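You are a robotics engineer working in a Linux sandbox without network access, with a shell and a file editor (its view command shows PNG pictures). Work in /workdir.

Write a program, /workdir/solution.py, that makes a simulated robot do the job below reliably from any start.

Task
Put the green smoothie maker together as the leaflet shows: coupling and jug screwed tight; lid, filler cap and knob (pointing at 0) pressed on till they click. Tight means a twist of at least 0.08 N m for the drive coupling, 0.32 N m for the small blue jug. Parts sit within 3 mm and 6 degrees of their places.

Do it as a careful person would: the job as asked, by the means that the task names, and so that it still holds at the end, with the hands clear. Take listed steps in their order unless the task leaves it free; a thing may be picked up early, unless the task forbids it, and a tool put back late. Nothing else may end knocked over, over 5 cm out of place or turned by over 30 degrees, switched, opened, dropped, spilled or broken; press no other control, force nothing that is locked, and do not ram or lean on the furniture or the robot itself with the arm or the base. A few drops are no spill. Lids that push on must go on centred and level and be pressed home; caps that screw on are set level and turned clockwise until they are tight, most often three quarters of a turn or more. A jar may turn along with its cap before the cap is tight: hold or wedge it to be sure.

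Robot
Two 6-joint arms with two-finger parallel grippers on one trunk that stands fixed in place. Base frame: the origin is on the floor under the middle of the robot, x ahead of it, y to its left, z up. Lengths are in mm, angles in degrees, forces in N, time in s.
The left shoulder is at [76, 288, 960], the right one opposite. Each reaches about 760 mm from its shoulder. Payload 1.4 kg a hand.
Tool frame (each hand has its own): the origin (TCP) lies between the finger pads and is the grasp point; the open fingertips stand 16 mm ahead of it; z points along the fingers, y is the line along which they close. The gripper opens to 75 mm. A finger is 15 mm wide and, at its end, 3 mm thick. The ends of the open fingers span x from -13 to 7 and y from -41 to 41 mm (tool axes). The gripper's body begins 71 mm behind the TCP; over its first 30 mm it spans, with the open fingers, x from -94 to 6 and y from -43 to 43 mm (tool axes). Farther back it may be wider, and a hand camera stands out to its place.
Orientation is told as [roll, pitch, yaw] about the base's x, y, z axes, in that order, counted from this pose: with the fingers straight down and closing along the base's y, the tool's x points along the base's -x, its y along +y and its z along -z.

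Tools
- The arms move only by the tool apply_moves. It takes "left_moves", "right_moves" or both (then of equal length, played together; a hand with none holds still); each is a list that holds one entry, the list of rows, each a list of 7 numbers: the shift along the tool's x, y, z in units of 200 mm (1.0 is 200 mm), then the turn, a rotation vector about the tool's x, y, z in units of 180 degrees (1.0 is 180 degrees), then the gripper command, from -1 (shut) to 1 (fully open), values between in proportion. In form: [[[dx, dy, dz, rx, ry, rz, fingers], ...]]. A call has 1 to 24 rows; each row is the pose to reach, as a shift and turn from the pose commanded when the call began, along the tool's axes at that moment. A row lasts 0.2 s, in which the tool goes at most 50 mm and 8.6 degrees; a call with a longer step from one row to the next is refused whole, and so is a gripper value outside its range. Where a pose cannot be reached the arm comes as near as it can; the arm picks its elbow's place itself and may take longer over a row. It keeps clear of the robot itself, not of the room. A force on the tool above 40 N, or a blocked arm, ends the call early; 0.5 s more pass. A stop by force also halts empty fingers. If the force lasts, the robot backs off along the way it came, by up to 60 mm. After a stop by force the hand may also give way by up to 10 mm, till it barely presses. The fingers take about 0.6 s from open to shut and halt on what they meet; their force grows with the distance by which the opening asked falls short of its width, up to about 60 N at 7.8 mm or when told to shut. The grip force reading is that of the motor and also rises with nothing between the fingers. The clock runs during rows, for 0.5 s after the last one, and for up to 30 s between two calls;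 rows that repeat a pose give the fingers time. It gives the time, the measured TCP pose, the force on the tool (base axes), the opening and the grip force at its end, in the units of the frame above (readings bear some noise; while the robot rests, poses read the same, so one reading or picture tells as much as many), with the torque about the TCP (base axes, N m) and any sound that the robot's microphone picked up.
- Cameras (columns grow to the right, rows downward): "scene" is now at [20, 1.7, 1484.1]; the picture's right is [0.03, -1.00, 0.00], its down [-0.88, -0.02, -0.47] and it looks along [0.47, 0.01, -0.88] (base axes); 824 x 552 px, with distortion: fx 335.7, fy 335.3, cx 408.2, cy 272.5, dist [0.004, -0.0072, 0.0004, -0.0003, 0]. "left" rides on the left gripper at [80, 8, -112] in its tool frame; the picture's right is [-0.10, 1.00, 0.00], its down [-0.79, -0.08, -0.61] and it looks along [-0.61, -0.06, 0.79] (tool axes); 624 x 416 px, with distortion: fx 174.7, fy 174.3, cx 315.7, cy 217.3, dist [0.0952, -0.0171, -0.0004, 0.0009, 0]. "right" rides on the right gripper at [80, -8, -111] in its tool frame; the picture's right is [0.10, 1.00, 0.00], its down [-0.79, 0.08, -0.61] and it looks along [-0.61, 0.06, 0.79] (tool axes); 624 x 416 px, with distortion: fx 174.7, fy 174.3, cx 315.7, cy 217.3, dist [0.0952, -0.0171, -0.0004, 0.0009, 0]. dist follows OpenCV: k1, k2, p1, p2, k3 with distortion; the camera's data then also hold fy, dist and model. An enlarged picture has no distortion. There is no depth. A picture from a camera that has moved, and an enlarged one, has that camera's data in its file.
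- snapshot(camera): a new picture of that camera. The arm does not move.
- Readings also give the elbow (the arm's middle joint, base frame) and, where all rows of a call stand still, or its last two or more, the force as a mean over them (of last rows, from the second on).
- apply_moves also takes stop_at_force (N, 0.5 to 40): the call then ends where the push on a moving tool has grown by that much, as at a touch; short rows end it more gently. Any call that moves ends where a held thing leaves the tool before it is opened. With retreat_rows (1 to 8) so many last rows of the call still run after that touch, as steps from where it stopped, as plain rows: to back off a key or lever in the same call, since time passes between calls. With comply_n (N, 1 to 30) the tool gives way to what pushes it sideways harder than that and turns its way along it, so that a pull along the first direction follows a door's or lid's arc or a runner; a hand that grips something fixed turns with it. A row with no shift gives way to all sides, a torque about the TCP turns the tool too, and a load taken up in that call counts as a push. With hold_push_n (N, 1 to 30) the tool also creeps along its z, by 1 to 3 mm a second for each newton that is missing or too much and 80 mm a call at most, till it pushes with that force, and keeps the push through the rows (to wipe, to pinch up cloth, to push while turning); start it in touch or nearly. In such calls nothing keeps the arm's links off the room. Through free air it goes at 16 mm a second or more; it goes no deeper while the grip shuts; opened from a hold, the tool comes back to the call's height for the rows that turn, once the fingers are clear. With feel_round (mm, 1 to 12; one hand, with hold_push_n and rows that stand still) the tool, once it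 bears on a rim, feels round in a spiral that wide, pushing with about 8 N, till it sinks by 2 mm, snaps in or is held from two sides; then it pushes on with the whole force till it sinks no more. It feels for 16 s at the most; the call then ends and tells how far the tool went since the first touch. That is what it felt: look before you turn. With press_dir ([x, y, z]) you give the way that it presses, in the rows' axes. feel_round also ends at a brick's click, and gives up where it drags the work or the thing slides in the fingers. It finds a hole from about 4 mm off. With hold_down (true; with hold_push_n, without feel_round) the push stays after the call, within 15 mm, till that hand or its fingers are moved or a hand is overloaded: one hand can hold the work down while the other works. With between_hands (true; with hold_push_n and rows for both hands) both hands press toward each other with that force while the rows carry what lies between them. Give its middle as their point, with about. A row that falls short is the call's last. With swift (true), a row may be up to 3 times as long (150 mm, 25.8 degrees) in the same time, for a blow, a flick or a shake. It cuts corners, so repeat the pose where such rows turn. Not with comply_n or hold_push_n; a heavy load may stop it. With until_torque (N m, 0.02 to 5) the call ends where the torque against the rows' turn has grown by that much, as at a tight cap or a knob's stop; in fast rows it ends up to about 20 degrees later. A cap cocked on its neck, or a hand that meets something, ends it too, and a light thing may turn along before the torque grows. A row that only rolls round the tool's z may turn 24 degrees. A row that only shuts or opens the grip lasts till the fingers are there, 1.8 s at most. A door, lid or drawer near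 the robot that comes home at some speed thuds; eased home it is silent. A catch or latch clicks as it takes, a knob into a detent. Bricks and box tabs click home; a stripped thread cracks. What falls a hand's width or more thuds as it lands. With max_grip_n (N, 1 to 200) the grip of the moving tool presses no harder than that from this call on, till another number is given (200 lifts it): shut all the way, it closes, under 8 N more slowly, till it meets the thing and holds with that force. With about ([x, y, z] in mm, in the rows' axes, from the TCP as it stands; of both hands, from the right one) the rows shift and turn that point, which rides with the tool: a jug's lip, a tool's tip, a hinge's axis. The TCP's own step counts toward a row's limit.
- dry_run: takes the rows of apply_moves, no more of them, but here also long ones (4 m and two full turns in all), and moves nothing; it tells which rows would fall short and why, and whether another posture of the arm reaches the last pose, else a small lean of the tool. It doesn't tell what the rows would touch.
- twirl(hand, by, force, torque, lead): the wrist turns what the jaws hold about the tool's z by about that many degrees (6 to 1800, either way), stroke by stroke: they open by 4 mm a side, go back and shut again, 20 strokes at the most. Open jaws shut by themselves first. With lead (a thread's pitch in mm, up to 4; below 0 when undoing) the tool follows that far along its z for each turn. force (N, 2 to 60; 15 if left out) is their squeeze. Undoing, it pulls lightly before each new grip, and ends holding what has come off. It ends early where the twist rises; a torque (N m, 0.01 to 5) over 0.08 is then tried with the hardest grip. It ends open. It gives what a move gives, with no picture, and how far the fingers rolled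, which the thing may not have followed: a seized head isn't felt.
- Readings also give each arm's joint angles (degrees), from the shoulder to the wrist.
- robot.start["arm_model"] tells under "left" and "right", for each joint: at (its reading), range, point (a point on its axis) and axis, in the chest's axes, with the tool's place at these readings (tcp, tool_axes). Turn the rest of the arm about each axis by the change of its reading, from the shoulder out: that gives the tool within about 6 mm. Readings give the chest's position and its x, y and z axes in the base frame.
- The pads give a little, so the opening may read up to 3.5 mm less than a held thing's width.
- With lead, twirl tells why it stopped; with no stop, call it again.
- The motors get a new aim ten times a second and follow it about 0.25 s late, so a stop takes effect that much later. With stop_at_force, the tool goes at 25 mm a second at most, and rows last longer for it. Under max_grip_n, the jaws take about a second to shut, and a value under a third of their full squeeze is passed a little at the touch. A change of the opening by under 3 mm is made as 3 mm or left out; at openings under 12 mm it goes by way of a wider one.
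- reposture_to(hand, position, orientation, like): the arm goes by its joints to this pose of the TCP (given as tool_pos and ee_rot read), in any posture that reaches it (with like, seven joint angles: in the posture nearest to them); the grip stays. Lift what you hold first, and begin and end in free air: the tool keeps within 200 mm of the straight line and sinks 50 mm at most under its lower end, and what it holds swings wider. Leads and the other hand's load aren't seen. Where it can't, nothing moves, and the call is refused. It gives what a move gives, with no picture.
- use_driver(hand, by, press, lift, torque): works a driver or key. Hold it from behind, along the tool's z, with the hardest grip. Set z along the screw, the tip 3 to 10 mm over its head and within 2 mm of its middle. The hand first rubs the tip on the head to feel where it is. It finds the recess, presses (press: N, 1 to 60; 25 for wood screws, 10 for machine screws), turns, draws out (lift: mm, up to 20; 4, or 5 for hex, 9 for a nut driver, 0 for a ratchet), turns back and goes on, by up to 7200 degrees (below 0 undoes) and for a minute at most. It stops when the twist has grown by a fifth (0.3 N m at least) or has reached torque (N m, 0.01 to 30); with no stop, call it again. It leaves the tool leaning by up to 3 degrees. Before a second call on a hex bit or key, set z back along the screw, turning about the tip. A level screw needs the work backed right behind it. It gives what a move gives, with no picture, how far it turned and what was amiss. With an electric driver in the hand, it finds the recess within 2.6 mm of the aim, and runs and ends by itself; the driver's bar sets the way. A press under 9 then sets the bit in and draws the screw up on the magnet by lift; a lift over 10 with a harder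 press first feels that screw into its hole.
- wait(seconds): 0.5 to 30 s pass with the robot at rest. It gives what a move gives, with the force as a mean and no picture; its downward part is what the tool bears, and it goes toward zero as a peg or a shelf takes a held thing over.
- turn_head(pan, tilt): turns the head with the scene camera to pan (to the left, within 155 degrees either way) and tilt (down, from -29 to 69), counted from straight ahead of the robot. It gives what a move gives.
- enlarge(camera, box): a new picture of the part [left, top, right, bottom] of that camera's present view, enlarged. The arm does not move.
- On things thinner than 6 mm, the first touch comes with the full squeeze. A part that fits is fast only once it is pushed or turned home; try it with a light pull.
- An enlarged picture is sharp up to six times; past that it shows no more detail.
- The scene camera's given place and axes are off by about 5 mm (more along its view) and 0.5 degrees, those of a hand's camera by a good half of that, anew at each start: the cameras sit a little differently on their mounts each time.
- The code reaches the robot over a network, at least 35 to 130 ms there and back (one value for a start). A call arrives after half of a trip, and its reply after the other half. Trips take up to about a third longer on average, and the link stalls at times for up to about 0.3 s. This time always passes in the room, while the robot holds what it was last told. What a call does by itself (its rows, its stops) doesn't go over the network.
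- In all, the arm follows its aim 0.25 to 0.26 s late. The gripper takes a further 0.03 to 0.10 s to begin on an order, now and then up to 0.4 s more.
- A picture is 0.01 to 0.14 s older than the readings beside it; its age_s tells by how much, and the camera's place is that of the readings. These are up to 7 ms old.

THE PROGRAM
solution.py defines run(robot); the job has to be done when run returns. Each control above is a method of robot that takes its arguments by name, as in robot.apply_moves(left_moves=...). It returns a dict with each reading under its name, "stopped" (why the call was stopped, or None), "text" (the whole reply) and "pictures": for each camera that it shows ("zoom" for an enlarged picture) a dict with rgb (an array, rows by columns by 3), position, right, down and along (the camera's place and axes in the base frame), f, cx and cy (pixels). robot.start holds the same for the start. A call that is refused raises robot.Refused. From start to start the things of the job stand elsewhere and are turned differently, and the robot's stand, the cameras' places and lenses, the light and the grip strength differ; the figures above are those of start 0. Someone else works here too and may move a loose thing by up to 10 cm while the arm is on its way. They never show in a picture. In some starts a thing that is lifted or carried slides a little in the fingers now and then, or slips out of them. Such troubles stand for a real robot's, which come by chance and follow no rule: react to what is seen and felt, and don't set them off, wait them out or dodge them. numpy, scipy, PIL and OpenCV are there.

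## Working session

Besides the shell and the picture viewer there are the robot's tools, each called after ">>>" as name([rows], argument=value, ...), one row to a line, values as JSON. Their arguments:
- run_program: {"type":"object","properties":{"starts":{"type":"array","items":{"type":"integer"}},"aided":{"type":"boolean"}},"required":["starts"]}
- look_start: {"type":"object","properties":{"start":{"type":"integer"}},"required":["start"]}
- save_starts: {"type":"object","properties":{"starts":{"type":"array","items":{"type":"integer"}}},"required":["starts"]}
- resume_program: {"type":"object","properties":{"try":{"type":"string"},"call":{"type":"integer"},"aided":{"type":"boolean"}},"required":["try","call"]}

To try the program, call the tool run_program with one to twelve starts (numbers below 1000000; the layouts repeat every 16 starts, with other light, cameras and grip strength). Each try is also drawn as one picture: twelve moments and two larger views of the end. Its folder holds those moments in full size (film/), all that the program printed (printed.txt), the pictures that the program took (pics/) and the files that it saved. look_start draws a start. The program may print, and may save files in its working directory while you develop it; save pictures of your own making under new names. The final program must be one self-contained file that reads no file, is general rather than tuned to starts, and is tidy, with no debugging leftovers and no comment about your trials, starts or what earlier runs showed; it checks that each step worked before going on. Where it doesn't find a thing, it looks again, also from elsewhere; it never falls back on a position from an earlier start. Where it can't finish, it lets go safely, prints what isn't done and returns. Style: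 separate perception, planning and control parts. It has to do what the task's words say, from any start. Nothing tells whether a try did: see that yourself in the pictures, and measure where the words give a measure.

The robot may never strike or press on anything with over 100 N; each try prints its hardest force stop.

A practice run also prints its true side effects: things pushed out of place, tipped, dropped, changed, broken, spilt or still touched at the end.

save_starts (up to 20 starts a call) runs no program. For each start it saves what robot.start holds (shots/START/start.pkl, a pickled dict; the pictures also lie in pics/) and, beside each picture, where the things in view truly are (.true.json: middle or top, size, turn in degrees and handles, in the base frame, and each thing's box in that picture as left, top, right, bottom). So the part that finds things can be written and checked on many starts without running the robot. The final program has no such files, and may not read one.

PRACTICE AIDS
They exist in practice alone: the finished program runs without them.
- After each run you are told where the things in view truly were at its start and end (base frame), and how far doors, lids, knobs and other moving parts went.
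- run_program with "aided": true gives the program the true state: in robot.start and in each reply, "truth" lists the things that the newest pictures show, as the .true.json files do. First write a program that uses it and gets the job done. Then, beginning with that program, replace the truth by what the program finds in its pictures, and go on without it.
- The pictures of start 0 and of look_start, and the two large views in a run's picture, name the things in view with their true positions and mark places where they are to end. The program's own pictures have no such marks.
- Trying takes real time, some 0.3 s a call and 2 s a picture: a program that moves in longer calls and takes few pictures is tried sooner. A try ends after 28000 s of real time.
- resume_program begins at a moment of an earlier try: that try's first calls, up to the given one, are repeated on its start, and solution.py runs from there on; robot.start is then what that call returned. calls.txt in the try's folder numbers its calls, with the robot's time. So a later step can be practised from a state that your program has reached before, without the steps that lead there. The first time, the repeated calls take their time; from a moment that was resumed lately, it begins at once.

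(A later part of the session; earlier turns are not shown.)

```bash
cd /workdir; cat src/e_survey.py src/g_plan.py
```

```text
# =============================================================================
# Perception: finding the things on the table
# =============================================================================

# How a thing stands out from what is round it (brightness, red against green, yellow against blue), where on it
# that shows, at which radii round that point, and at which radius its surroundings lie. The knob is known by its pointer.
LOOKS = {
    "base": ((0.0, -0.22, 0.0), (0, 0, 30), (20, 45), 105),
    "jug": ((-0.05, -0.12, -0.19), (0, 0, 85), (15, 38), 98),
    "lid": ((-0.9, 0.0, 0.0), (0, 0, 15), (25, 48), 80),
    "cap": ((0.15, 0.11, 0.66), (0, 0, 20), (6, 15), 40),
    "ring": ((-0.2, 0.45, 0.22), (0, 0, 8), (26,), 46),
    "foot": ((-0.45, -0.05, -0.05), (0, 0, 22), (14, 28), 58),
    "coupling": ((-0.72, 0.0, 0.0), (0, 0, 7), (6, 10), 26),
    "knob": ((-0.12, 0.12, 0.06), (9, 0, 18), (1.2,), 7),
}
WORKTOP = np.stack(np.meshgrid(np.arange(140, 880, 3.0), np.arange(-570, 570, 3.0), TRAY, indexing="ij"), axis=-1)[:, :, 0]
WITHIN_REACH = np.any([np.linalg.norm((WORKTOP - Linkage(side).root)[..., :2], axis=-1) < 790 for side in (-1, 1)], axis=0)


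def tones_round(view, points, radii):
    """The picture's tones on level circles round the points."""
    return np.array([sample(view.tone, view.project(points + offset)) for radius in radii for offset in circle(radius)])


def likeness(view, name, points):
    """How much the colours at the points, against those nearly all round them, are a thing's; about 1 at best."""
    colour, _, radii, outside = LOOKS[name]
    weights = np.array([1.0, 3.0, 2.5], np.float32)
    contrasts = (tones_round(view, points, radii).mean(axis=0) - tones_round(view, points, [outside])) * weights
    colour = colour * weights / np.sum((colour * weights) ** 2)
    along = np.sort(contrasts @ colour, axis=0)[2]
    across = np.linalg.norm(np.cross(np.median(contrasts, axis=0), colour), axis=-1)
    return (np.minimum(along, 1 + 0.1 * np.tanh(along - 1)) - across / np.maximum(along, 1)) * view.shows(view.project(points))


def likely_places(view, name):
    """The places on the worktop that look most like a thing, best first."""
    _, middle, radii, outside = LOOKS[name]
    score = np.maximum(likeness(view, name, WORKTOP + middle[2] * UP), 0).astype(np.float32)
    score = cv2.GaussianBlur(score, (0, 0), (outside - radii[-1]) / 12) * WITHIN_REACH
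    span = 2 * int(SHAPES[name].radius / 3) + 1
    peaks = (score == cv2.dilate(score, np.ones((span, span)))) & (score > 0.1)
    return WORKTOP[peaks][np.argsort(-score[peaks])]


def level_of(name):
    return {"base": TABLE, "ring": TRAY + 7}.get(name, TRAY)


def verify(view, name, shape, place):
    """The best fit of a thing that stands near a place; it counts for nothing where the colours are wrong.

    The base's shape tells enough, and parts on it hide its colour.
    """
    guess = upright([*place[:2], level_of(name)])
    guesses = [guess] + leanings(guess, (0, 0, 0), 12) * (name == "ring")
    fit = locate(view, shape, guesses, 20 + 1.2 * shape.radius, slack=(20, 20, 4, 1, 1, 15), sweep=180 * (name in MARKED))
    coloured = likeness(view, name, fit.pose @ [LOOKS[name][1]])[0] > 0
    return fit.quality * (coloured or name == "base" and fit.quality > 0.7), fit.pose


def find(eye, view, name, shape, known, last=None):
    """A thing's pose, or None, from enlargements of its last place and of likely ones that no known thing takes up."""
    def taken(point):
        return any(np.linalg.norm((point - pose.p)[:2]) < SHAPES[other].radius + 8 for other, pose in known.items())

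    needed = np.interp(shape.radius, [16, 22, 50], [0.72, 0.6, 0.45])
    best = (needed, None)
    places = [*([last.p] if last else []), *likely_places(view, name)]
    for place in [place for place in places if not taken(place)][:8]:
        close = eye.look(place + shape.height / 2 * UP, {"base": 135, "jug": 105}.get(name, 1.5 * shape.radius + 15) + shape.height / 4)
        quality, pose = verify(close, name, shape, place)
        show(close, [(shape, pose)], 'find%s %.2f' % (name, quality), flip=False)  # dev
        log('find', name, place[:2], fp(pose), 'q %.2f' % quality, 'true', eye.robot.tinfo(name))  # dev
        if quality > best[0] and not taken(pose.p):
            best = (quality, pose)
        if best[0] > needed + 0.1:
            break
    return best[1]


def rims(view, middle):
    """The bearing and distance of each long straight edge close to a place on the worktop, such as a tray's rim."""
    normals, distances, strength = circle(1, 240)[:, None, None], np.arange(12, 31, 0.5), 0
    for along in (np.arange(18, 80, 1.5), -np.arange(18, 80, 1.5)):
        pixels = view.project(middle + 8 * UP + normals * distances[:, None, None] + np.cross(UP, normals) * along[:, None])
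        tones = sample(view.tone[..., 0], pixels)
        in_sight = view.shows(pixels) & (view.on_level(pixels, PLATE_TOP)[..., 0] > PLATE_FRONT + 10)
        low, high = np.percentile((tones[:, 2:] - tones[:, :-2]) * in_sight[:, 1:-1], [30, 70], axis=2)
        strength = np.maximum(strength, np.maximum(low, -high))
    best = strength.max(axis=1)
    peaks = np.flatnonzero((best == maximum_filter1d(best, 61, mode="wrap")) & (best > 0.1))
    return [(bearing(normals[i, 0, 0]), distances[1 + np.argmax(strength[i] > best[i] / 2)]) for i in peaks]


def rails(view, middle):
    """The bearing along which the picture changes least near a point: that of the rails which the ring lies on."""
    points = middle + np.vstack([circle(radius, 5 * radius) for radius in range(2, 16)])

    def change(angle):
        ahead, behind = (sample(view.tone, view.project(points + way * heading(angle))) for way in (-1, 1))
        return np.abs(ahead - behind).mean()

    return min(range(0, 180, 3), key=change)


def lanes(eye, name, pose):
    """The directions (bearing, spread) in which the hand has to face for its fingers to get down beside a low part."""
    if name == "ring":
        return [(rails(eye.look(pose.p, 40), pose.p), 15)]
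    edges = rims(eye.look(pose.p, 80), pose.p) if name in ("knob", "coupling") else []
    return [(toward, np.interp(distance, [18, 24, 28, 30], [14, 30, 48, 90])) for toward, distance in edges]


def steepness(tone):
    return np.linalg.norm(np.dstack([cv2.Sobel(tone, cv2.CV_32F, *way) / 8 for way in ((1, 0), (0, 1))]), axis=2)


class Worktop:
    """Tells from the head's view where nothing lies. The base and soft shadows count as bare table."""

    def __init__(self, view, base):
        self.view = view
        sharp = steepness(view.tone) - steepness(cv2.GaussianBlur(view.tone, (0, 0), 2.5))
        _, labels, stats, _ = cv2.connectedComponentsWithStats(np.uint8(sharp > 0.016))
        edges = np.float32((labels > 0) & (stats[labels, cv2.CC_STAT_AREA] > 4))
        self.cluttered = cv2.morphologyEx(cv2.dilate(edges, np.ones((3, 3))), cv2.MORPH_CLOSE, np.ones((5, 5)))
        redness = cv2.GaussianBlur(view.tone[..., 1], (0, 0), 2)
        beside = sample(redness, view.project(base @ circle(85, 36)))
        table = np.median(beside[beside > np.percentile(beside, 75) - 0.09])
        covered = np.maximum(self.cluttered, redness > table + 0.045)
        tower = np.vstack([circle(75, 36), circle(72, 36) + 45 * UP, circle(58, 36) + 125 * UP])
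        panel = [corner for edge in box_edges((0, -56, 0), (148, 56, 40)) for corner in edge]
        for solid in (tower, panel):
            cv2.fillConvexPoly(covered, cv2.convexHull(np.round(view.project(base @ solid)).astype(np.int32)), 0)
        self.covered = cv2.morphologyEx(covered, cv2.MORPH_OPEN, np.ones((2 * int(7 * view.scale(base.p)) + 1,) * 2))

    def plain(self, points):
        return sample(self.cluttered, self.view.project(points)) < 0.5

    def bare(self, points):
        return sample(self.covered, self.view.project(points)) < 0.5


def survey(head, scene):
    """Finds the base, with what is mounted on it, and the parts on the worktop; what isn't seen stays as it was."""
    view, seen = head.glance(), {}
    for name in LOOKS:
        if name not in scene.things or scene.on_worktop(name):
            pose = find(head, view, name, scene.shape(name, whole=True), seen, scene.things.get(name))
            if pose:
                seen[name] = pose
                scene.discover(name, pose, lanes(head, name, pose))
    if "base" in seen:
        view.pose = view.pose.shifted(scene.things["base"].p - seen["base"].p)
    if "base" in scene.things:
        scene.worktop = Worktop(view, scene.things["base"])
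    return seen


# =============================================================================
# Planning: clearance, grasps and routes
# =============================================================================

# What each thing fills: tubes (inner radius, outer radius, bottom, top) and boxes (low corner, high corner).
BULK = {
    "base": ([(0, 63, 0, 55), (0, 57, 55, 82), (0, 50, 82, COLLAR_FLOOR), (COLLAR_IN, COLLAR_OUT, 90, COLLAR_TOP)],
             [((40, -43, 0), (134.5, 43, 34.5))]),
    "knob": ([(0, 16, 0, 18)], []),
    "coupling": ([(0, 15, 0, 12)], []),
    "foot": ([(0, 35, 0, FOOT_FLOOR), (31, 35, 0, 32)], [((-45, -7, 0), (45, 7, 10))]),
    "ring": ([(23, 30, 0, 4)], []),
    "jug": ([(0, 44, 0, 35), (42, 50, 35, 95), (49, 53, 95, 125), (52, 55, 125, 150)], [((48, -7, 46), (99, 7, 138))]),
    "lid": ([(0, 58, 0, 15), (18, 26, 0, 30)], []),
    "cap": ([(0, 22, 0, 28)], []),
    "robot": ([], [((-100, -450, 793), (PLATE_FRONT, 450, PLATE_TOP)),
                   ((0, 240, 850), (120, 360, 990)), ((0, -360, 850), (120, -240, 990))]),
    "table": ([], [((-2000, -2000, 0), (2000, 2000, TRAY))]),
}
HAND_BODY = np.array([(x, y, -88, 19) for x in (-78, -44, -10) for y in (-32, 0, 32)] + [(-44, 0, z, 38) for z in (-125, -165, -205)])
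SIGHT_LINE = np.linspace((16, 0, -15, 8), (72, 0, -100, 3), 6)


def top_of(name):
    return max(tube[3] for tube in BULK[name][0])


def clearance(spheres, things):
    """The least gap between spheres (..., n, 4) and the named things at their poses."""
    points, least = spheres[..., :3], np.inf
    for name, pose in things.items():
        local = pose.inv @ points
        flat = np.stack([np.hypot(local[..., 0], local[..., 1]), local[..., 2]], axis=-1)
        tubes, boxes = BULK[name]
        spans = [(flat, (r0 or -r1, z0), (r1, z1)) for r0, r1, z0, z1 in tubes] + [(local, *box) for box in boxes]
        for where, low, high in spans:
            outside = np.maximum(np.subtract(low, where), where - high)
            gap = np.linalg.norm(np.maximum(outside, 0), axis=-1) + np.minimum(outside.max(axis=-1), 0)
            least = np.minimum(least, (gap - spheres[..., 3]).min(axis=-1))
    return least


def hand_spheres(opening, side, tip_allowance=0.0):
    """Spheres (x, y, z, radius) that cover the hand, in the tool's frame."""
    spheres = []
    for back in (0, 7, 15, 24, 35, 48, 63, 80):
        radius = -tip_allowance * max(0, 1 - back / 30)
        for x in np.linspace(-7 - 0.9 * back, 7, 2 + back // 14):
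            for y in (opening / 2, opening / 2 + min(3 + 0.36 * back, 26)):
                spheres += [(x, y, 16 - back, radius), (x, -y, 16 - back, radius)]
    return np.array([*spheres, *HAND_BODY, (84, 8 * side, -117, 24), (45, 0, -130, 16)], float)


def part_spheres(name, held):
    """Points on the outside of a held part, in the tool's frame."""
    tubes, boxes = BULK[name]
    points = [r * heading(a) + z * UP for _, r, *ends in tubes for z in ends for a in range(0, 360, 30)]
    points += [corner for box in boxes for edge in box_edges(*box) for corner in edge]
    return np.hstack([held @ np.array(points), np.zeros((len(points), 1))])


def placed(spheres, poses):
    return np.array([np.hstack([pose @ spheres[:, :3], spheres[:, 3:]]) for pose in poses])


def room(spheres, poses, things):
    """The clearance of the hand's spheres at each pose."""
    return clearance(placed(spheres, poses), things)


class Grip:
    """How a part is taken, with the fingertips at that height: across its middle, or by its wall.

    The wall has that radius. Beyond the greatest lean the camera no longer sees the part's seat.
    """

    def __init__(self, opening, height, weight=0.0, wall=0.0, force=200, greatest_lean=90):
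        self.opening, self.height, self.weight = opening, height, weight
        self.wall, self.force, self.greatest_lean = wall, force, greatest_lean

    def pose(self, part, yaw, lean, side=0, tip=0.0):
        """The tool's pose at a part, which may lie askew or is to be tipped with its far side down."""
        height = self.height + 0.2 * max(0, lean - 50)
        axes, across = tool_axes(yaw, lean), side * self.wall * heading(yaw + 90)
        toe = axes @ [7 if lean >= 0 else -7, 0, 16]
        pose = Pose(part @ (height * UP) + across - (axes @ [1, 0, 9]) * [1, 1, 0] - toe[2] * UP, axes)
        if part.tilt > 4.5:
            pose = pose.turned(rot_vector(rot_between(UP, part.R[:, 2])), part @ (height * UP))
        return pose.turned(side * tip * heading(yaw), part.p - across) if tip else pose


GRIPS = {
    "base": Grip(32, COLLAR_FLOOR + 1, wall=40.4),
    "knob": Grip(44, 3),
    "coupling": Grip(46, 1.5),
    "foot": Grip(24, 22, weight=1.0, wall=33),
    "ring": Grip(16, -3, wall=26.25, force=15),
    "jug": Grip(40, 131, weight=2.0, wall=54, greatest_lean=40),
    "lid": Grip(72, 17.5, weight=0.6),
    "cap": Grip(62, 10.5),
}
YAWS = np.arange(-180, 180, 5)
LEANS = np.arange(-45, 75, 5)


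def awkwardness(lean):
    """The more the tool leans, the lower its camera gets."""
    return max(0, lean - 25) ** 2 / 400


class Planner:
    """Chooses grasps and routes for one arm."""

    def __init__(self, calibration):
        self.calibration, self.side = calibration, calibration.side

    @property
    def linkage(self):
        return self.calibration.linkage

    def margin(self, pose):
        """How far the joints stay from their limits at a pose; below zero it is out of reach."""
        joints = self.linkage.inverse(pose) - self.calibration.offsets
        return min(np.min(joints - JOINT_LOW), np.min(JOINT_HIGH - joints))

    def within_reach(self, pose):
        joints = self.linkage.inverse(pose, JOINT_LOW[ELBOW] + 3) - self.calibration.offsets
        return np.clip(joints, JOINT_LOW + 3, JOINT_HIGH - 3) + self.calibration.offsets

    def merits(self, name, part, lean, side, things, rise=35.0, tip=0.0):
        """How good each of YAWS is for holding the part at that pose, with the camera seeing it; below zero it will not do."""
        poses = [GRIPS[name].pose(part, yaw, lean, side, tip) for yaw in YAWS]
        reach = np.array([min(self.margin(pose) - 5, self.margin(pose.raised(rise)) - 1) for pose in poses])
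        merit = np.minimum(reach / 15, 1)
        near = np.flatnonzero(reach > 0)
        if len(near):
            spheres = placed(hand_spheres(GRIPS[name].opening, self.side, 9), [poses[i] for i in near])
            gap = (np.minimum(clearance(spheres, things), clearance(spheres + [0, 0, 40, 0], {"robot": Pose()})) - 3) / 8
            merit[near] = np.minimum(merit[near], gap) * 0.6 + 0.4 * merit[near] * (gap > 0)
            if part.p[2] < TRAY + 50:
                screens = {other: pose for other, pose in things.items() if other not in (name, "table")}
                merit[near] *= np.where(room(SIGHT_LINE, [poses[i] for i in near], screens) > 0, 1, 0.2)
        straight = np.cos(np.radians(YAWS - bearing(part.p - self.linkage.root)))
        return np.where(merit > 0, merit + 0.1 * (1 + straight) + 0.15 * np.cos(np.radians(2 * lean - 30)), -1.0)

    def table(self, name, part, things, leans=LEANS, **options):
        sides = (-1, 1) if GRIPS[name].wall else (0,)
        return {(lean, side): self.merits(name, part, lean, side, things, **options) for lean in leans for side in sides}

    def route(self, start, end, spheres, things):
        """Poses from start to end by way of the joints, raised as far as it takes to stay clear."""
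        wanted = min(18.0, *room(spheres, [start, end], things)) - 1
        best, widest = None, -np.inf
        for level in np.arange(min(start.p[2], end.p[2]), 1130, 25):
            stations = [self.linkage.inverse(start)]
            stations += [self.within_reach(pose.raised(level - pose.p[2])) for pose in (start, end) if level > pose.p[2]]
            stations.append(self.linkage.inverse(end))
            path = [self.linkage.forward(joints) for a, b in zip(stations, stations[1:])
                    for joints in np.linspace(a, b, int(np.abs(b - a).max() / 4) + 2)[1:]]
            gap = room(spheres, path, things).min()
            if gap > widest + 0.5:
                best, widest = path, gap
            if gap >= wanted:
                break
        return best

    def vantage(self, point, swing, lean, back, up, things):
        """A pose within easy reach from which the hand's camera sees a point below the fingers."""
        yaw = bearing(point - self.linkage.root) + swing
        for extra in range(0, 50, 5):
            for rise in (0, 40, 80):
                pose = Pose(point + (up + rise) * UP - (back + extra) * heading(yaw), tool_axes(yaw, lean + extra))
                if self.margin(pose) > 10 and room(hand_spheres(75, self.side), [pose], things)[0] > 25:
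                    return pose
        return None

    def pickings(self, name, scene):
        """The merits of the grasps in which a loose part can be taken, within its lanes."""
        free = [np.abs(wrap(YAWS - toward, 180)) <= spread for toward, spread in scene.lanes.get(name, ())]
        return narrowed(self.table(name, scene.things[name], scene.around()), lambda lean: np.all(free, axis=0))

    def seatings(self, name, scene):
        """The merits of the grasps in which a part can be set on its seat with the camera watching."""
        puts = self.table(name, scene.seat(name), scene.around(name), rise=25, tip=SEATS[name].tip)
        least = min([lean for (lean, _), put in puts.items() if put.max() > 0.3], default=90)
        return narrowed(puts, lambda lean: outlook(name, scene) & (lean <= max(least, GRIPS[name].greatest_lean)))

    def transfer(self, name, scene):
        """The grasp (yaw, lean, side) that suits both a part's place and its seat, and the part's turn on the seat; or None."""
        part, puts, period = scene.things[name], self.seatings(name, scene), SEATS[name].period
        if max(put.max() for put in puts.values()) < 0:
            raise Trouble(f"the seat of the {name} is out of reach")
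        scores, grasps = common_grasps(self.pickings(name, scene), puts)
        turns = wrap(part.yaw - scene.seat(name).yaw + YAWS)
        scores[np.abs(misfit(turns, period)) > 2.6] = -np.inf
        best = scores.argmax()
        log('plan', name, scores[best], grasps[best], turns[best])  # dev
        return (grasps[best], turns[best] - misfit(turns[best], period)) if scores[best] > -4 else None

    def stopover(self, name, scene):
        """A grasp and a free place on the worktop, with the right turn, for a part that can't go straight to its seat."""
        part, picks, seatings = scene.things[name], self.pickings(name, scene), self.seatings(name, scene)
        may_stay = scene.on_worktop(name) and not scene.lanes.get(name)
        spots = [np.append(part.p[:2], TRAY)] * may_stay + list(free_spots(name, scene))
        spots = [spot for spot in spots if spot[0] > 230 + SHAPES[name].radius and np.hypot(*(spot - self.linkage.root)[:2]) < 570]
        turns = part.yaw - scene.seat(name).yaw + YAWS[:, None] + YAWS
        choices = []
        while spots and len(choices) < 5:
            spot = min(spots, key=lambda spot: np.linalg.norm(spot - part.p))
            spots = [other for other in spots if np.linalg.norm(other - spot) > 15 + SHAPES[name].radius / 2]
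            puts = self.table(name, upright(spot), scene.around(name))
            there, grasps = common_grasps(picks, puts, least=0.1)
            onward = minimum_filter1d(common_grasps(puts, seatings, least=0.15)[0], 5, mode="wrap")
            scores = (there[:, None] + onward - 0.1 * np.abs(misfit(turns, SEATS[name].period))).max(axis=1)
            best = scores.argmax()
            log('plan stop', name, spot, scores[best], grasps[best], YAWS[best])  # dev
            if np.isfinite(scores[best]):
                choices.append((scores[best] - 0.05 * len(choices), grasps[best], upright(spot, part.yaw + YAWS[best])))
        if not choices:
            raise Trouble(f"the {name} and its seat are not both within reach")
        return max(choices, key=lambda choice: choice[0])[1:]

    def stroke(self, name, scene, angle):
        """The grasp from which a seated part can be turned farthest toward that angle."""
        part = scene.things[name]
        starts = self.table(name, part, scene.around(), LEANS[::2], rise=20)
        ways = self.table(name, part, scene.around(name), LEANS[::2], rise=10)
        best = (-np.inf,)
        for key, start in starts.items():
            turn = np.minimum(free_turn(ways[key], int(np.sign(angle)) or 1), abs(angle))
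            end = ways[key][(np.arange(len(YAWS)) + (np.sign(angle) * turn / 5).astype(int)) % len(YAWS)]
            score = (turn + 25 * (start + end)) * np.where(outlook(name, scene), 1, 0.2) - 40 * awkwardness(key[0])
            score[start <= 0] = -np.inf
            best = max(best, (score.max(), (YAWS[score.argmax()], *key)))
        log('stroke plan', name, best)  # dev
        if not np.isfinite(best[0]):
            raise Trouble(f"the {name} is out of reach")
        return best[1]

    def tuck(self, name, scene, toward):
        """The grasp that has the fingers at that side of a part on its seat."""
        scores = {(lean, side): np.where(merits > 0, merits - awkwardness(lean) + 4 * side * np.sin(np.radians(toward - YAWS)), 0)
                  for (lean, side), merits in self.seatings(name, scene).items()}
        key = max(scores, key=lambda key: scores[key].max())
        return (YAWS[scores[key].argmax()], *key)

    def drag(self, name, scene, change):
        """The grasp on the collar or the foot by which the base can be slid as asked, and that change; None if there is none."""
        base, part = scene.things["base"], scene.things[name]
        there = {other: change @ pose if other in scene.mounted else pose for other, pose in scene.around().items()}
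        starts, ends = self.table(name, part, scene.around()), self.table(name, change @ part, there)
        off_slot = (np.abs(wrap(YAWS - base.yaw, 180)) > 27) | (name != "base")
        scores = {key: np.minimum(starts[key], np.roll(ends[key], -round(change.yaw / 5))) * off_slot for key in starts}
        key = max(scores, key=lambda key: scores[key].max())
        return ((YAWS[scores[key].argmax()], *key), change) if scores[key].max() > 0 else None

    def free_way(self, name, scene, grasp, angle):
        """How far toward that angle the hand can turn a seated part that it holds at that yaw, lean and side."""
        yaw, lean, side = grasp
        merits = self.merits(name, scene.seat(name), lean, side, scene.around(name), rise=10)
        free = free_turn(merits, int(np.sign(angle)) or 1)[np.argmin(np.abs(wrap(YAWS - yaw)))]
        return np.sign(angle) * min(free, abs(angle))


def outlook(name, scene):
    """For each of YAWS, whether the camera has a good view of a part's seat."""
    toward, spread = SEATS[name].sector
    return np.abs(wrap(YAWS + 180 - scene.seat(name).yaw - toward)) <= spread


def narrowed(table, allowed):
    """A table of merits with only the yaws that are allowed at each lean, unless no good grasp is left then."""
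    kept = {key: np.where(allowed(key[0]), merits, -1.0) for key, merits in table.items()}
    return kept if max(merits.max() for merits in kept.values()) > 0.3 else table


def misfit(turn, period):
    """By how much a part's turn on its seat is off the nearest one that fits."""
    return wrap(turn, period) if period else 0 * turn


def common_grasps(picks, puts, least=0.0):
    """For each of YAWS as the hand's turn on the way: the score of the best grasp that has merit in both tables, and that grasp."""
    keys = sorted(picks.keys() & puts.keys())
    ends = (np.arange(len(YAWS))[:, None] + YAWS // 5) % len(YAWS)
    scores = []
    for key in keys:
        pick, put = picks[key][:, None], puts[key][ends]
        both = np.minimum(pick, put)
        scores.append(np.where(both > least, both + 0.1 * (pick + put) - awkwardness(key[0]), -np.inf))
    scores = np.vstack(scores)
    return scores.max(axis=0), [(YAWS[row % len(YAWS)], *keys[row // len(YAWS)]) for row in scores.argmax(axis=0)]


def free_turn(merits, way):
    """For each of YAWS, by how many degrees the hand can go on turning that way."""
    free = [np.roll(merits, -way * k) > 0.2 for k in range(1, 25)]
    return 5 * np.cumprod(free, axis=0).sum(axis=0)


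def free_spots(name, scene):
    """Places between those where things have stood that are level and leave room for a part."""
    hull = cv2.convexHull(np.float32(scene.places)[:, :2].copy())
    spots = np.array([spot for spot in WORKTOP[::4, ::4].reshape(-1, 3) if cv2.pointPolygonTest(hull, tuple(spot[:2]), False) > 0])
    stand, width = BULK[name][0][0][1], np.abs(part_spheres(name, Pose())[:, :2]).max()
    disc = np.vstack([circle(radius, int(radius)) for radius in np.arange(4, max(stand + 8, 35), 5)])
    spheres = np.hstack([spots + top_of(name) / 2 * UP, np.full((len(spots), 1), width + 12)])
    return spots[scene.worktop.plain(spots[:, None] + disc).all(axis=1) & (clearance(spheres[:, None], scene.around(name, "table")) > 0)]


def handier_place(scene):
    """Where the base should be slid over the bare table so that both arms reach it well; None if it may stay."""
    base = scene.things["base"]
    left, right = Linkage(1).root, Linkage(-1).root
    wrists = SHAFT + 100 * np.array([heading(angle) for angle in (-74, 0, 74)])

    def stretch(pose):
        knob = np.linalg.norm((pose @ wrists - left)[:, :2], axis=1).min() + 45
        return max(500, knob * ("knob" not in scene.mounted), *(np.hypot(*(pose.p - root)[:2]) for root in (left, right)))

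    def cost(pose):
        distance, turn = base.gap(pose)
        return stretch(pose) + 0.1 * distance + 0.4 * turn

    if stretch(base) < 545:
        return None
    outline = [(x, y, 0) for x in range(50, 147, 4) for y in (-44, 44)] + [(146, y, 0) for y in range(-44, 45, 4)]
    outline = np.vstack([circle(62, 90), outline])
    places = [upright(base.p + distance * heading(direction), base.yaw + turn) for direction in range(100, 261, 4)
              for distance in range(8, 230, 4) for turn in (0, -10, 10, -25, 25)]
    for place in sorted(places, key=cost):
        if cost(place) > cost(base) - 15:
            return None
        if all(scene.worktop.bare(base.toward(place, share) @ outline).all() for share in np.linspace(1, 0.1, 19)):
            return place
    return None
```

```bash
cd /workdir; cat src/h_control.py; cat src/j_job.py
```

```text
# =============================================================================
# Control
# =============================================================================


def tool_reading(reply, name):
    roll, pitch, yaw = reply[name + "_ee_rot"]
    return Pose(reply[name + "_tool_pos"], rot_z(yaw) @ rot([0, pitch, 0]) @ rot([roll, 0, 0]) @ TOOL_DOWN)


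def between(start, end, step, turn):
    """Poses along the straight way from start (left out) to end."""
    distance, angle = start.gap(end)
    count = max(1, int(np.ceil(max(distance / step, angle / turn) - 1e-6)))
    return [start.toward(end, k / count) for k in range(1, count + 1)]


def pushing(pose, point, force, twist=0.0):
    """The load about the TCP that pushes down through a point and twists clockwise."""
    return np.concatenate([-force * UP, np.cross(point - pose.p, -force * UP) / 1000 - twist * UP])


def zoom_box(picture, local, radii):
    """The 3:2 box of a camera's plain picture that shows spheres given in the camera's frame."""
    height, width = picture["rgb"].shape[:2]
    depth = np.maximum(local[:, 2:], 20.0)
    flat = np.clip(local[:, :2] / depth, -1.8, 1.8)
    square = np.sum(flat ** 2, axis=1, keepdims=True)
    k1, k2 = picture["dist"][:2]
    pixels = flat * (1 + k1 * square + k2 * square ** 2) * picture["f"] + [picture["cx"], picture["cy"]]
    spans = np.reshape(radii, (-1, 1)) * picture["f"] * np.sqrt(1 + square) / depth
    low, high = np.maximum((pixels - spans).min(axis=0), 0), np.minimum((pixels + spans).max(axis=0), [width, height])
    half = np.clip(np.max((high - low) / [3, 2]), height / 12, height / 2 - 1) * np.array([1.5, 1])
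    middle = np.clip((low + high) / 2, half, [width, height] - half)
    return [int(v) for v in (*(middle - half), *(middle + half))]


class Head:
    """Looks at the table with the scene camera."""

    def __init__(self, robot):
        self.robot, self.lens = robot, None

    def glance(self):
        self.robot.turn_head(pan=0, tilt=57)
        self.lens = self.robot.snapshot(camera="scene")["pictures"]["scene"]
        return self.look(WORKTOP[::10, ::10].reshape(-1, 3), 25)

    def look(self, points, radii):
        box = zoom_box(self.lens, camera_pose(self.lens).inv @ np.atleast_2d(points), radii)
        return View(self.robot.enlarge(camera="scene", box=box)["pictures"]["zoom"])


class Arm:
    """Moves one hand to true poses, through soft joints that have friction, and looks with its camera."""

    STIFFNESS = np.array([80.0, 80.0, 80.0, 10.0, 10.0, 10.0])
    SAG = np.array([0.0, 0.0, -0.25, 0.2, 0.0, 0.0])
    FRICTION = np.array([0.38, 0.72, 0.55, 0.3, 0.3, 0.3])
    SWING_PLAY = 0.16

    def __init__(self, robot, name):
        self.robot, self.name = robot, name
        self.side = 1 if name == "left" else -1
        self.linkage = Linkage(self.side)
        self.clicks, self.emptied, self.adrift = 0, False, False
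        self.ways, self.load, self.burden = None, np.zeros(6), (np.zeros(3), 0.0)
        self.command = tool_reading(robot.start, name)
        self.joints = self.linkage.inverse(self.command)
        self.read(robot.start)
        self.opening = self.width
        self.lens = robot.start["pictures"][name]
        self.mount = Pose((80, 8 * self.side, -111.5), self.reading.R.T @ camera_pose(self.lens).R)
        self.skew = (self.reading @ self.mount).p - camera_pose(self.lens).p
        self.calibration = Calibration(self.side, self.mount)

    def read(self, reply):
        self.reply = reply
        self.follow(tool_reading(reply, self.name))
        self.width = reply[self.name + "_grip_width"]
        self.force, self.torque = np.array(reply[self.name + "_wrist_force"]), np.array(reply[self.name + "_torque"])
        self.emptied |= "left the tool" in (reply.get("stopped") or "")
        self.clicks += any(word in line for line in reply["text"].lower().splitlines() if "heard" in line
                           for word in ("snap", "click"))

    def follow(self, reading):
        """Notes the joints for a reading of the tool. The swing has play: it stays put until its motor has crossed the gap."""
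        joints = self.linkage.inverse(reading)
        motor = joints[SWING]
        lead = self.linkage.inverse(self.command)[SWING] - motor
        swing = self.joints[SWING] if abs(lead) < 0.2 else motor - lead
        joints[SWING] = np.clip(swing, motor - self.SWING_PLAY, motor + self.SWING_PLAY)
        self.reading, self.joints = reading, joints

    @property
    def pose(self):
        return self.calibration.tool(self.joints)

    def glance(self):
        return View(self.robot.snapshot(camera=self.name)["pictures"][self.name], self.calibration.camera(self.joints))

    def look(self, points, radii):
        """An enlarged picture of what lies within the radii of the points, taken at rest."""
        for _ in range(3):
            local = self.calibration.camera(self.joints).inv @ np.atleast_2d(points)
            picture = self.robot.enlarge(camera=self.name, box=zoom_box(self.lens, local, radii))["pictures"]["zoom"]
            before = self.reading
            self.follow(camera_pose(picture).shifted(self.skew) @ self.mount.inv)
            if before.gap(self.reading)[0] < 1.2:
                break
            self.send([self.command])
        view = View(picture, self.calibration.camera(self.joints))
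        view.joints = self.joints
        return view

    def send(self, commands, **options):
        """Runs commanded poses as rows. Where the arm falls short of one, it goes on from where it has got to."""
        rows = []
        for command in commands:
            rows += between(rows[-1] if rows else self.command, command, 49.0, 8.4)
        steps = [self.command.inv @ row for row in rows[:24]]
        grip = float(np.clip(self.opening / 37.5 - 1, -1, 1))
        moves = [[[*map(float, step.p / 200), *map(float, rot_vector(step.R) / 180), grip] for step in steps]]
        reply = self.robot.apply_moves(**{self.name + "_moves": moves}, **options)
        self.command = rows[len(steps) - 1]
        self.read(reply)
        if reply.get("stopped") or "out of reach" in reply["text"] or self.adrift:
            self.anchor()
        if reply.get("stopped"):
            raise (Trouble if self.emptied else Blocked)(reply["stopped"].split(";")[0])
        if rows[24:]:
            self.send(rows[24:], **options)

    def anchor(self):
        """Makes the pose that was last read the commanded one, which is not known exactly after a stop or a shortfall."""
        self.command, self.load, self.ways, self.adrift = tool_reading(self.reply, self.name), np.zeros(6), None, True
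        position, orientation, angles = (self.reply[self.name + key] for key in ("_tool_pos", "_ee_rot", "_joint angles"))
        with suppress(self.robot.Refused):
            self.read(self.robot.reposture_to(hand=self.name, position=position, orientation=orientation, like=angles))
            self.adrift = False

    def rest(self):
        self.send([self.command] * 3)

    def strain(self, joints, load):
        """How far the joints' aims must lead for the hand to exert a force (N) and a torque about the TCP (N m)."""
        jacobian = self.linkage.jacobian(joints, self.linkage.forward(joints).p)
        return np.degrees(jacobian.T @ (load * [1e-3, 1e-3, 1e-3, 1, 1, 1]) / self.STIFFNESS)

    def bear_weight(self, point=(0, 0, 0), weight=0.0):
        self.burden = (point, weight)

    def carrying(self, pose):
        """The load that bears the burden: a weight at a point in the hand."""
        return pushing(pose, pose @ self.burden[0], -self.burden[1])

    def aims(self, poses, load):
        """Commands that lead each joint by its friction and its share of the load, to pass through the poses."""
        joints, offsets, band = self.joints, self.calibration.offsets, self.FRICTION
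        lead = self.linkage.inverse(self.command) - joints - self.SAG - self.strain(joints, self.load)
        lead = np.clip(lead, -band, band)
        commands = []
        for count, pose in enumerate(poses, 1):
            target = self.calibration.linkage.inverse(pose, JOINT_LOW[ELBOW] - 3 + offsets[ELBOW]) - offsets
            way, travel = np.sign(target - joints), np.abs(target - joints)
            lead += np.minimum(travel / (0.2 * band), 1) ** 2 * way * np.maximum(band - way * lead, 0)
            share = self.load + (load - self.load) * min(1, count / min(len(poses), 6))
            commands.append(self.linkage.forward(target + lead + self.SAG + self.strain(target, share)))
            joints = target
        return commands

    def move(self, *poses, step=35.0, turn=6.5, load=None):
        """Moves along straight ways through the poses, exerting a load."""
        load = (np.zeros(6) if load is None else np.array(load, float)) + self.carrying(poses[-1])
        path = [self.pose]
        for pose in poses:
            path += between(path[-1], pose, step, turn)
        path += path[-1:] * (int(np.linalg.norm(load - self.load) / 4) + 2 - len(path))
        commands = self.aims(path[1:], load)
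        self.load, self.ways = load, None
        self.send(commands)

    def relax(self):
        """Takes the joints' aims back to where they bear the burden and nothing else."""
        self.load, self.ways = self.carrying(self.pose), None
        self.send([self.linkage.forward(self.joints + self.SAG + self.strain(self.joints, self.load))])

    def rates(self, point):
        """How a point in the hand shifts (x, y, z) and turns about the upright for a degree of each joint."""
        jacobian = self.calibration.linkage.jacobian(self.joints + self.calibration.offsets, point)
        return np.vstack([np.radians(jacobian[:3]), jacobian[5]])

    def change_for(self, point, step):
        """The turns of shoulder and wrist that shift a point in the hand by a small step (x, y, z and maybe a turn)."""
        change, moving = np.zeros(6), [SHOULDER, PITCH, YAW, ROLL][:len(step)]
        change[moving] = np.linalg.solve(self.rates(point)[:len(step), moving], step)
        return change

    def nudge(self, change, rows=1):
        """Turns some joints by small angles while the others stay put in their friction."""
        if self.ways is None:
            aim = self.joints + self.SAG + self.strain(self.joints, self.load)
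        else:
            aim = self.linkage.inverse(self.command) - self.ways * self.FRICTION
        self.ways = np.sign(change) * (np.abs(change) > 0.02)
        self.send([self.linkage.forward(aim + self.ways * self.FRICTION + change * row / rows) for row in range(1, rows + 1)])

    def settle(self, place):
        """Nudges the TCP to a place nearby."""
        for _ in range(5):
            if np.linalg.norm(place - self.pose.p) < 1.2:
                break
            self.nudge(0.85 * self.change_for(self.pose.p, place - self.pose.p))
        self.relax()

    def dip(self, point, depth):
        """Lowers a point in the hand by the shoulder alone, by that depth or until it rests on something."""
        local, rate, asked = self.pose.inv @ point, -self.rates(point)[2, SHOULDER], 0.0
        while True:
            gone = point[2] - (self.pose @ local)[2]
            if gone > depth - 0.7 or asked - gone > 0.8 * rate:
                break
            step = np.clip(depth - gone, 2.0, 6.0 if asked - gone < 0.3 * rate else 2.0)
            self.nudge(np.eye(6)[SHOULDER] * step / rate, int(step / 2))
            asked += step
        self.ways = None

    def set_opening(self, opening, **options):
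        self.opening, self.emptied = opening, False
        self.send([self.command], **options)


# =============================================================================
# The job
# =============================================================================


class Job:
    """The leaflet's steps in their order; each is checked, and tried again after a fresh look if it fails."""

    ATTEMPTS = 8

    def __init__(self, robot):
        self.scene, self.head = Scene(), Head(robot)
        self.hands = [Hand(robot, name, self.scene) for name in ("left", "right")]
        self.mishaps = (Trouble, robot.Refused)
        self.up_to_date = False
        self.threaded = set()

    def run(self):
        steps = {"knob": self.fit_knob, "coupling": self.screw_on, "foot": self.set_in, "ring": self.fit_ring,
                 "jug": self.screw_on, "lid": self.press_on, "cap": self.press_on}
        to_do = list(steps)
        for name, step in steps.items():
            if self.attempt(step, name):
                to_do.remove(name)
                log('DONE', name)  # dev
            elif name not in self.scene.fastened:
                break
        self.free_hands()
        print("Not done: " + ", ".join(to_do) if to_do else "The smoothie maker is put together.")

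    def attempt(self, step, name):
        """Carries out a step, clearing up and looking round after each mishap; tells whether it worked."""
        for count in range(1, self.ATTEMPTS + 1):
            try:
                if not self.up_to_date:
                    self.look_round()
                if name not in self.scene.things or count % 3 == 0 and self.scene.on_worktop(name):
                    self.search(name)
                step(name)
                return True
            except self.mishaps as trouble:
                print(f"{name}: {trouble}")
                log('TROUBLE', name, trouble)  # dev
                self.free_hands()
                self.up_to_date = False
        return False

    def free_hands(self):
        for hand in self.hands:
            for action in (hand.put_back, hand.put_back, hand.release, hand.release, hand.park, hand.park, hand.arm.anchor):
                try:
                    action()
                except self.mishaps as trouble:
                    print(f"{hand.arm.name} hand: {trouble}")
                    log('TROUBLE free', trouble)  # dev

    def use(self, hand):
        """Makes a hand the one at work and parks the other."""
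        self.hands.sort(key=lambda other: other is not hand)
        self.hands[1].park()
        return hand

    def hand_for(self, name):
        """The hand at work, unless the other one is clearly nearer to a thing."""
        distances = [np.linalg.norm(hand.arm.linkage.root - self.scene.things[name].p) for hand in self.hands]
        return self.use(self.hands[int(distances[1] < distances[0] - 50 and self.hands[0].part is None)])

    def look_round(self):
        """Finds the things, brings the base within easy reach and has both hands learn where they truly are."""
        for hand in self.hands:
            hand.park()
        seen = survey(self.head, self.scene)
        if "base" not in self.scene.things:
            self.search("base")
        place = handier_place(self.scene) if "base" in seen and "jug" not in self.scene.mounted else None
        if place:
            hand = self.hand_for("base")
            if not hand.calibrated:
                hand.calibrate()
            hand.pull(place)
            hand.calibrate(Hand.VANTAGES[2:4])
        for hand in self.hands[::-1]:
            if not hand.calibrated:
                self.use(hand).calibrate()
        self.up_to_date = True

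    def search(self, name):
        """Looks for a thing with the hands' cameras: on the side where it was last, on the other, and on its seat."""
        hands = sorted(self.hands, key=lambda hand: -hand.arm.side * self.scene.sides.get(name, 1))
        if any(self.use(hand).search(name) for hand in hands) or name in self.scene.things:
            return
        if name not in self.scene.sides:
            raise Trouble(f"the {name} can't be found")
        self.scene.mount(name)
        self.check(self.hand_for(name), name, highest=8)

    # ---- the steps ----

    def bring(self, name):
        """Takes a part to its seat, unless it is there already, and gives the hand that is to go on with it.

        A part that can't go straight there is first set down on the way.
        """
        for _ in range(3):
            hand = self.hand_for(name)
            if name in self.scene.mounted:
                return hand
            turn = hand.take(name, lambda: hand.planner.transfer(name, self.scene))
            if turn is not None:
                hand.set_in(turn)
                return hand
            self.look_round()
            hand = self.hand_for(name)
            hand.put_down(hand.take(name, lambda: hand.planner.stopover(name, self.scene)))
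        raise Trouble(f"the {name} can't be brought to its seat")

    def check(self, hand, name, highest=2.5):
        """Lets go of a part and makes sure that it is on its seat; if it is not, it counts as loose again."""
        was_held, host_seen, last = hand.part is not None, False, None
        if was_held:
            hand.let_go()
        for seen, found in hand.examine(name, was_held):
            if found and np.linalg.norm(found.p[:2]) < 4 and -4 < found.p[2] < highest and found.tilt < 4:
                self.scene.things[name] = self.scene.seat(name) @ found
                return found
            host_seen, last = host_seen or seen, found or last
        if host_seen and name not in self.scene.fastened | self.threaded:
            self.scene.unmount(name, last)
        raise Trouble(f"the {name} does not sit right")

    def set_in(self, name):
        self.check(self.bring(name), name)

    def fit_ring(self, name):
        ring = self.scene.things[name]
        if name not in self.scene.mounted and ring.gap(self.scene.seat(name))[0] < 25:
            if ring.tilt > 4:
                self.hand_for(name).tuck_in(name)
            self.scene.mount(name)
        self.set_in(name)

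    def fit_knob(self, name):
        hand = self.bring(name)
        for _ in range(6):
            fast = name in self.scene.fastened
            if fast or hand.part is None:
                askew = self.check(hand, name, highest=2.5 if fast else 8).yaw
                if fast and abs(askew) < 4.5:
                    return
                hand.take_hold(name, -askew)
            hand.check_hold()
            askew = hand.gauge(SEATS[name].pose, keyed=True)[3]
            if abs(askew) < 1.5 and not fast:
                self.press_home(hand, name)
            elif abs(askew + hand.twist(-askew)) > 1:
                hand.let_go()
        if hand.part is None and name not in self.scene.fastened:
            self.scene.mounted.remove(name)
        raise Trouble("the knob does not point at 0")

    def press_home(self, hand, name):
        """Presses a part until it clicks; one that three firm presses leave at its full depth has clicked unheard."""
        for _ in range(3):
            hand.take_hold(name, 0)
            hand.press()
            if name in self.scene.fastened:
                return
            height = self.check(hand, name, highest=8).p[2]
        if height > 1.5:
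            raise Trouble(f"the {name} does not click")
        self.scene.fastened.add(name)

    def press_on(self, name):
        hand = self.bring(name)
        if name not in self.scene.fastened:
            self.press_home(hand, name)
        self.check(hand, name)

    def screw_on(self, name):
        """Turns a part until it stops. It is tight if it stops again at once in a new grip, since fingers may also jam."""
        hand, stop = self.bring(name), np.inf
        if name not in self.threaded:
            self.check(hand, name, highest=8)
        for _ in range(20):
            if name in self.scene.fastened:
                return self.check(hand, name, highest=4)
            if hand.part:
                hand.let_go()
            hand.take_hold(name, -120)
            self.threaded.add(name)
            before, stop = stop, hand.screw()
            if np.isfinite(before) and stop < 23:
                self.scene.fastened.add(name)
        raise Trouble(f"the {name} does not get tight")


def run(robot):
    Job(robot).run()
```

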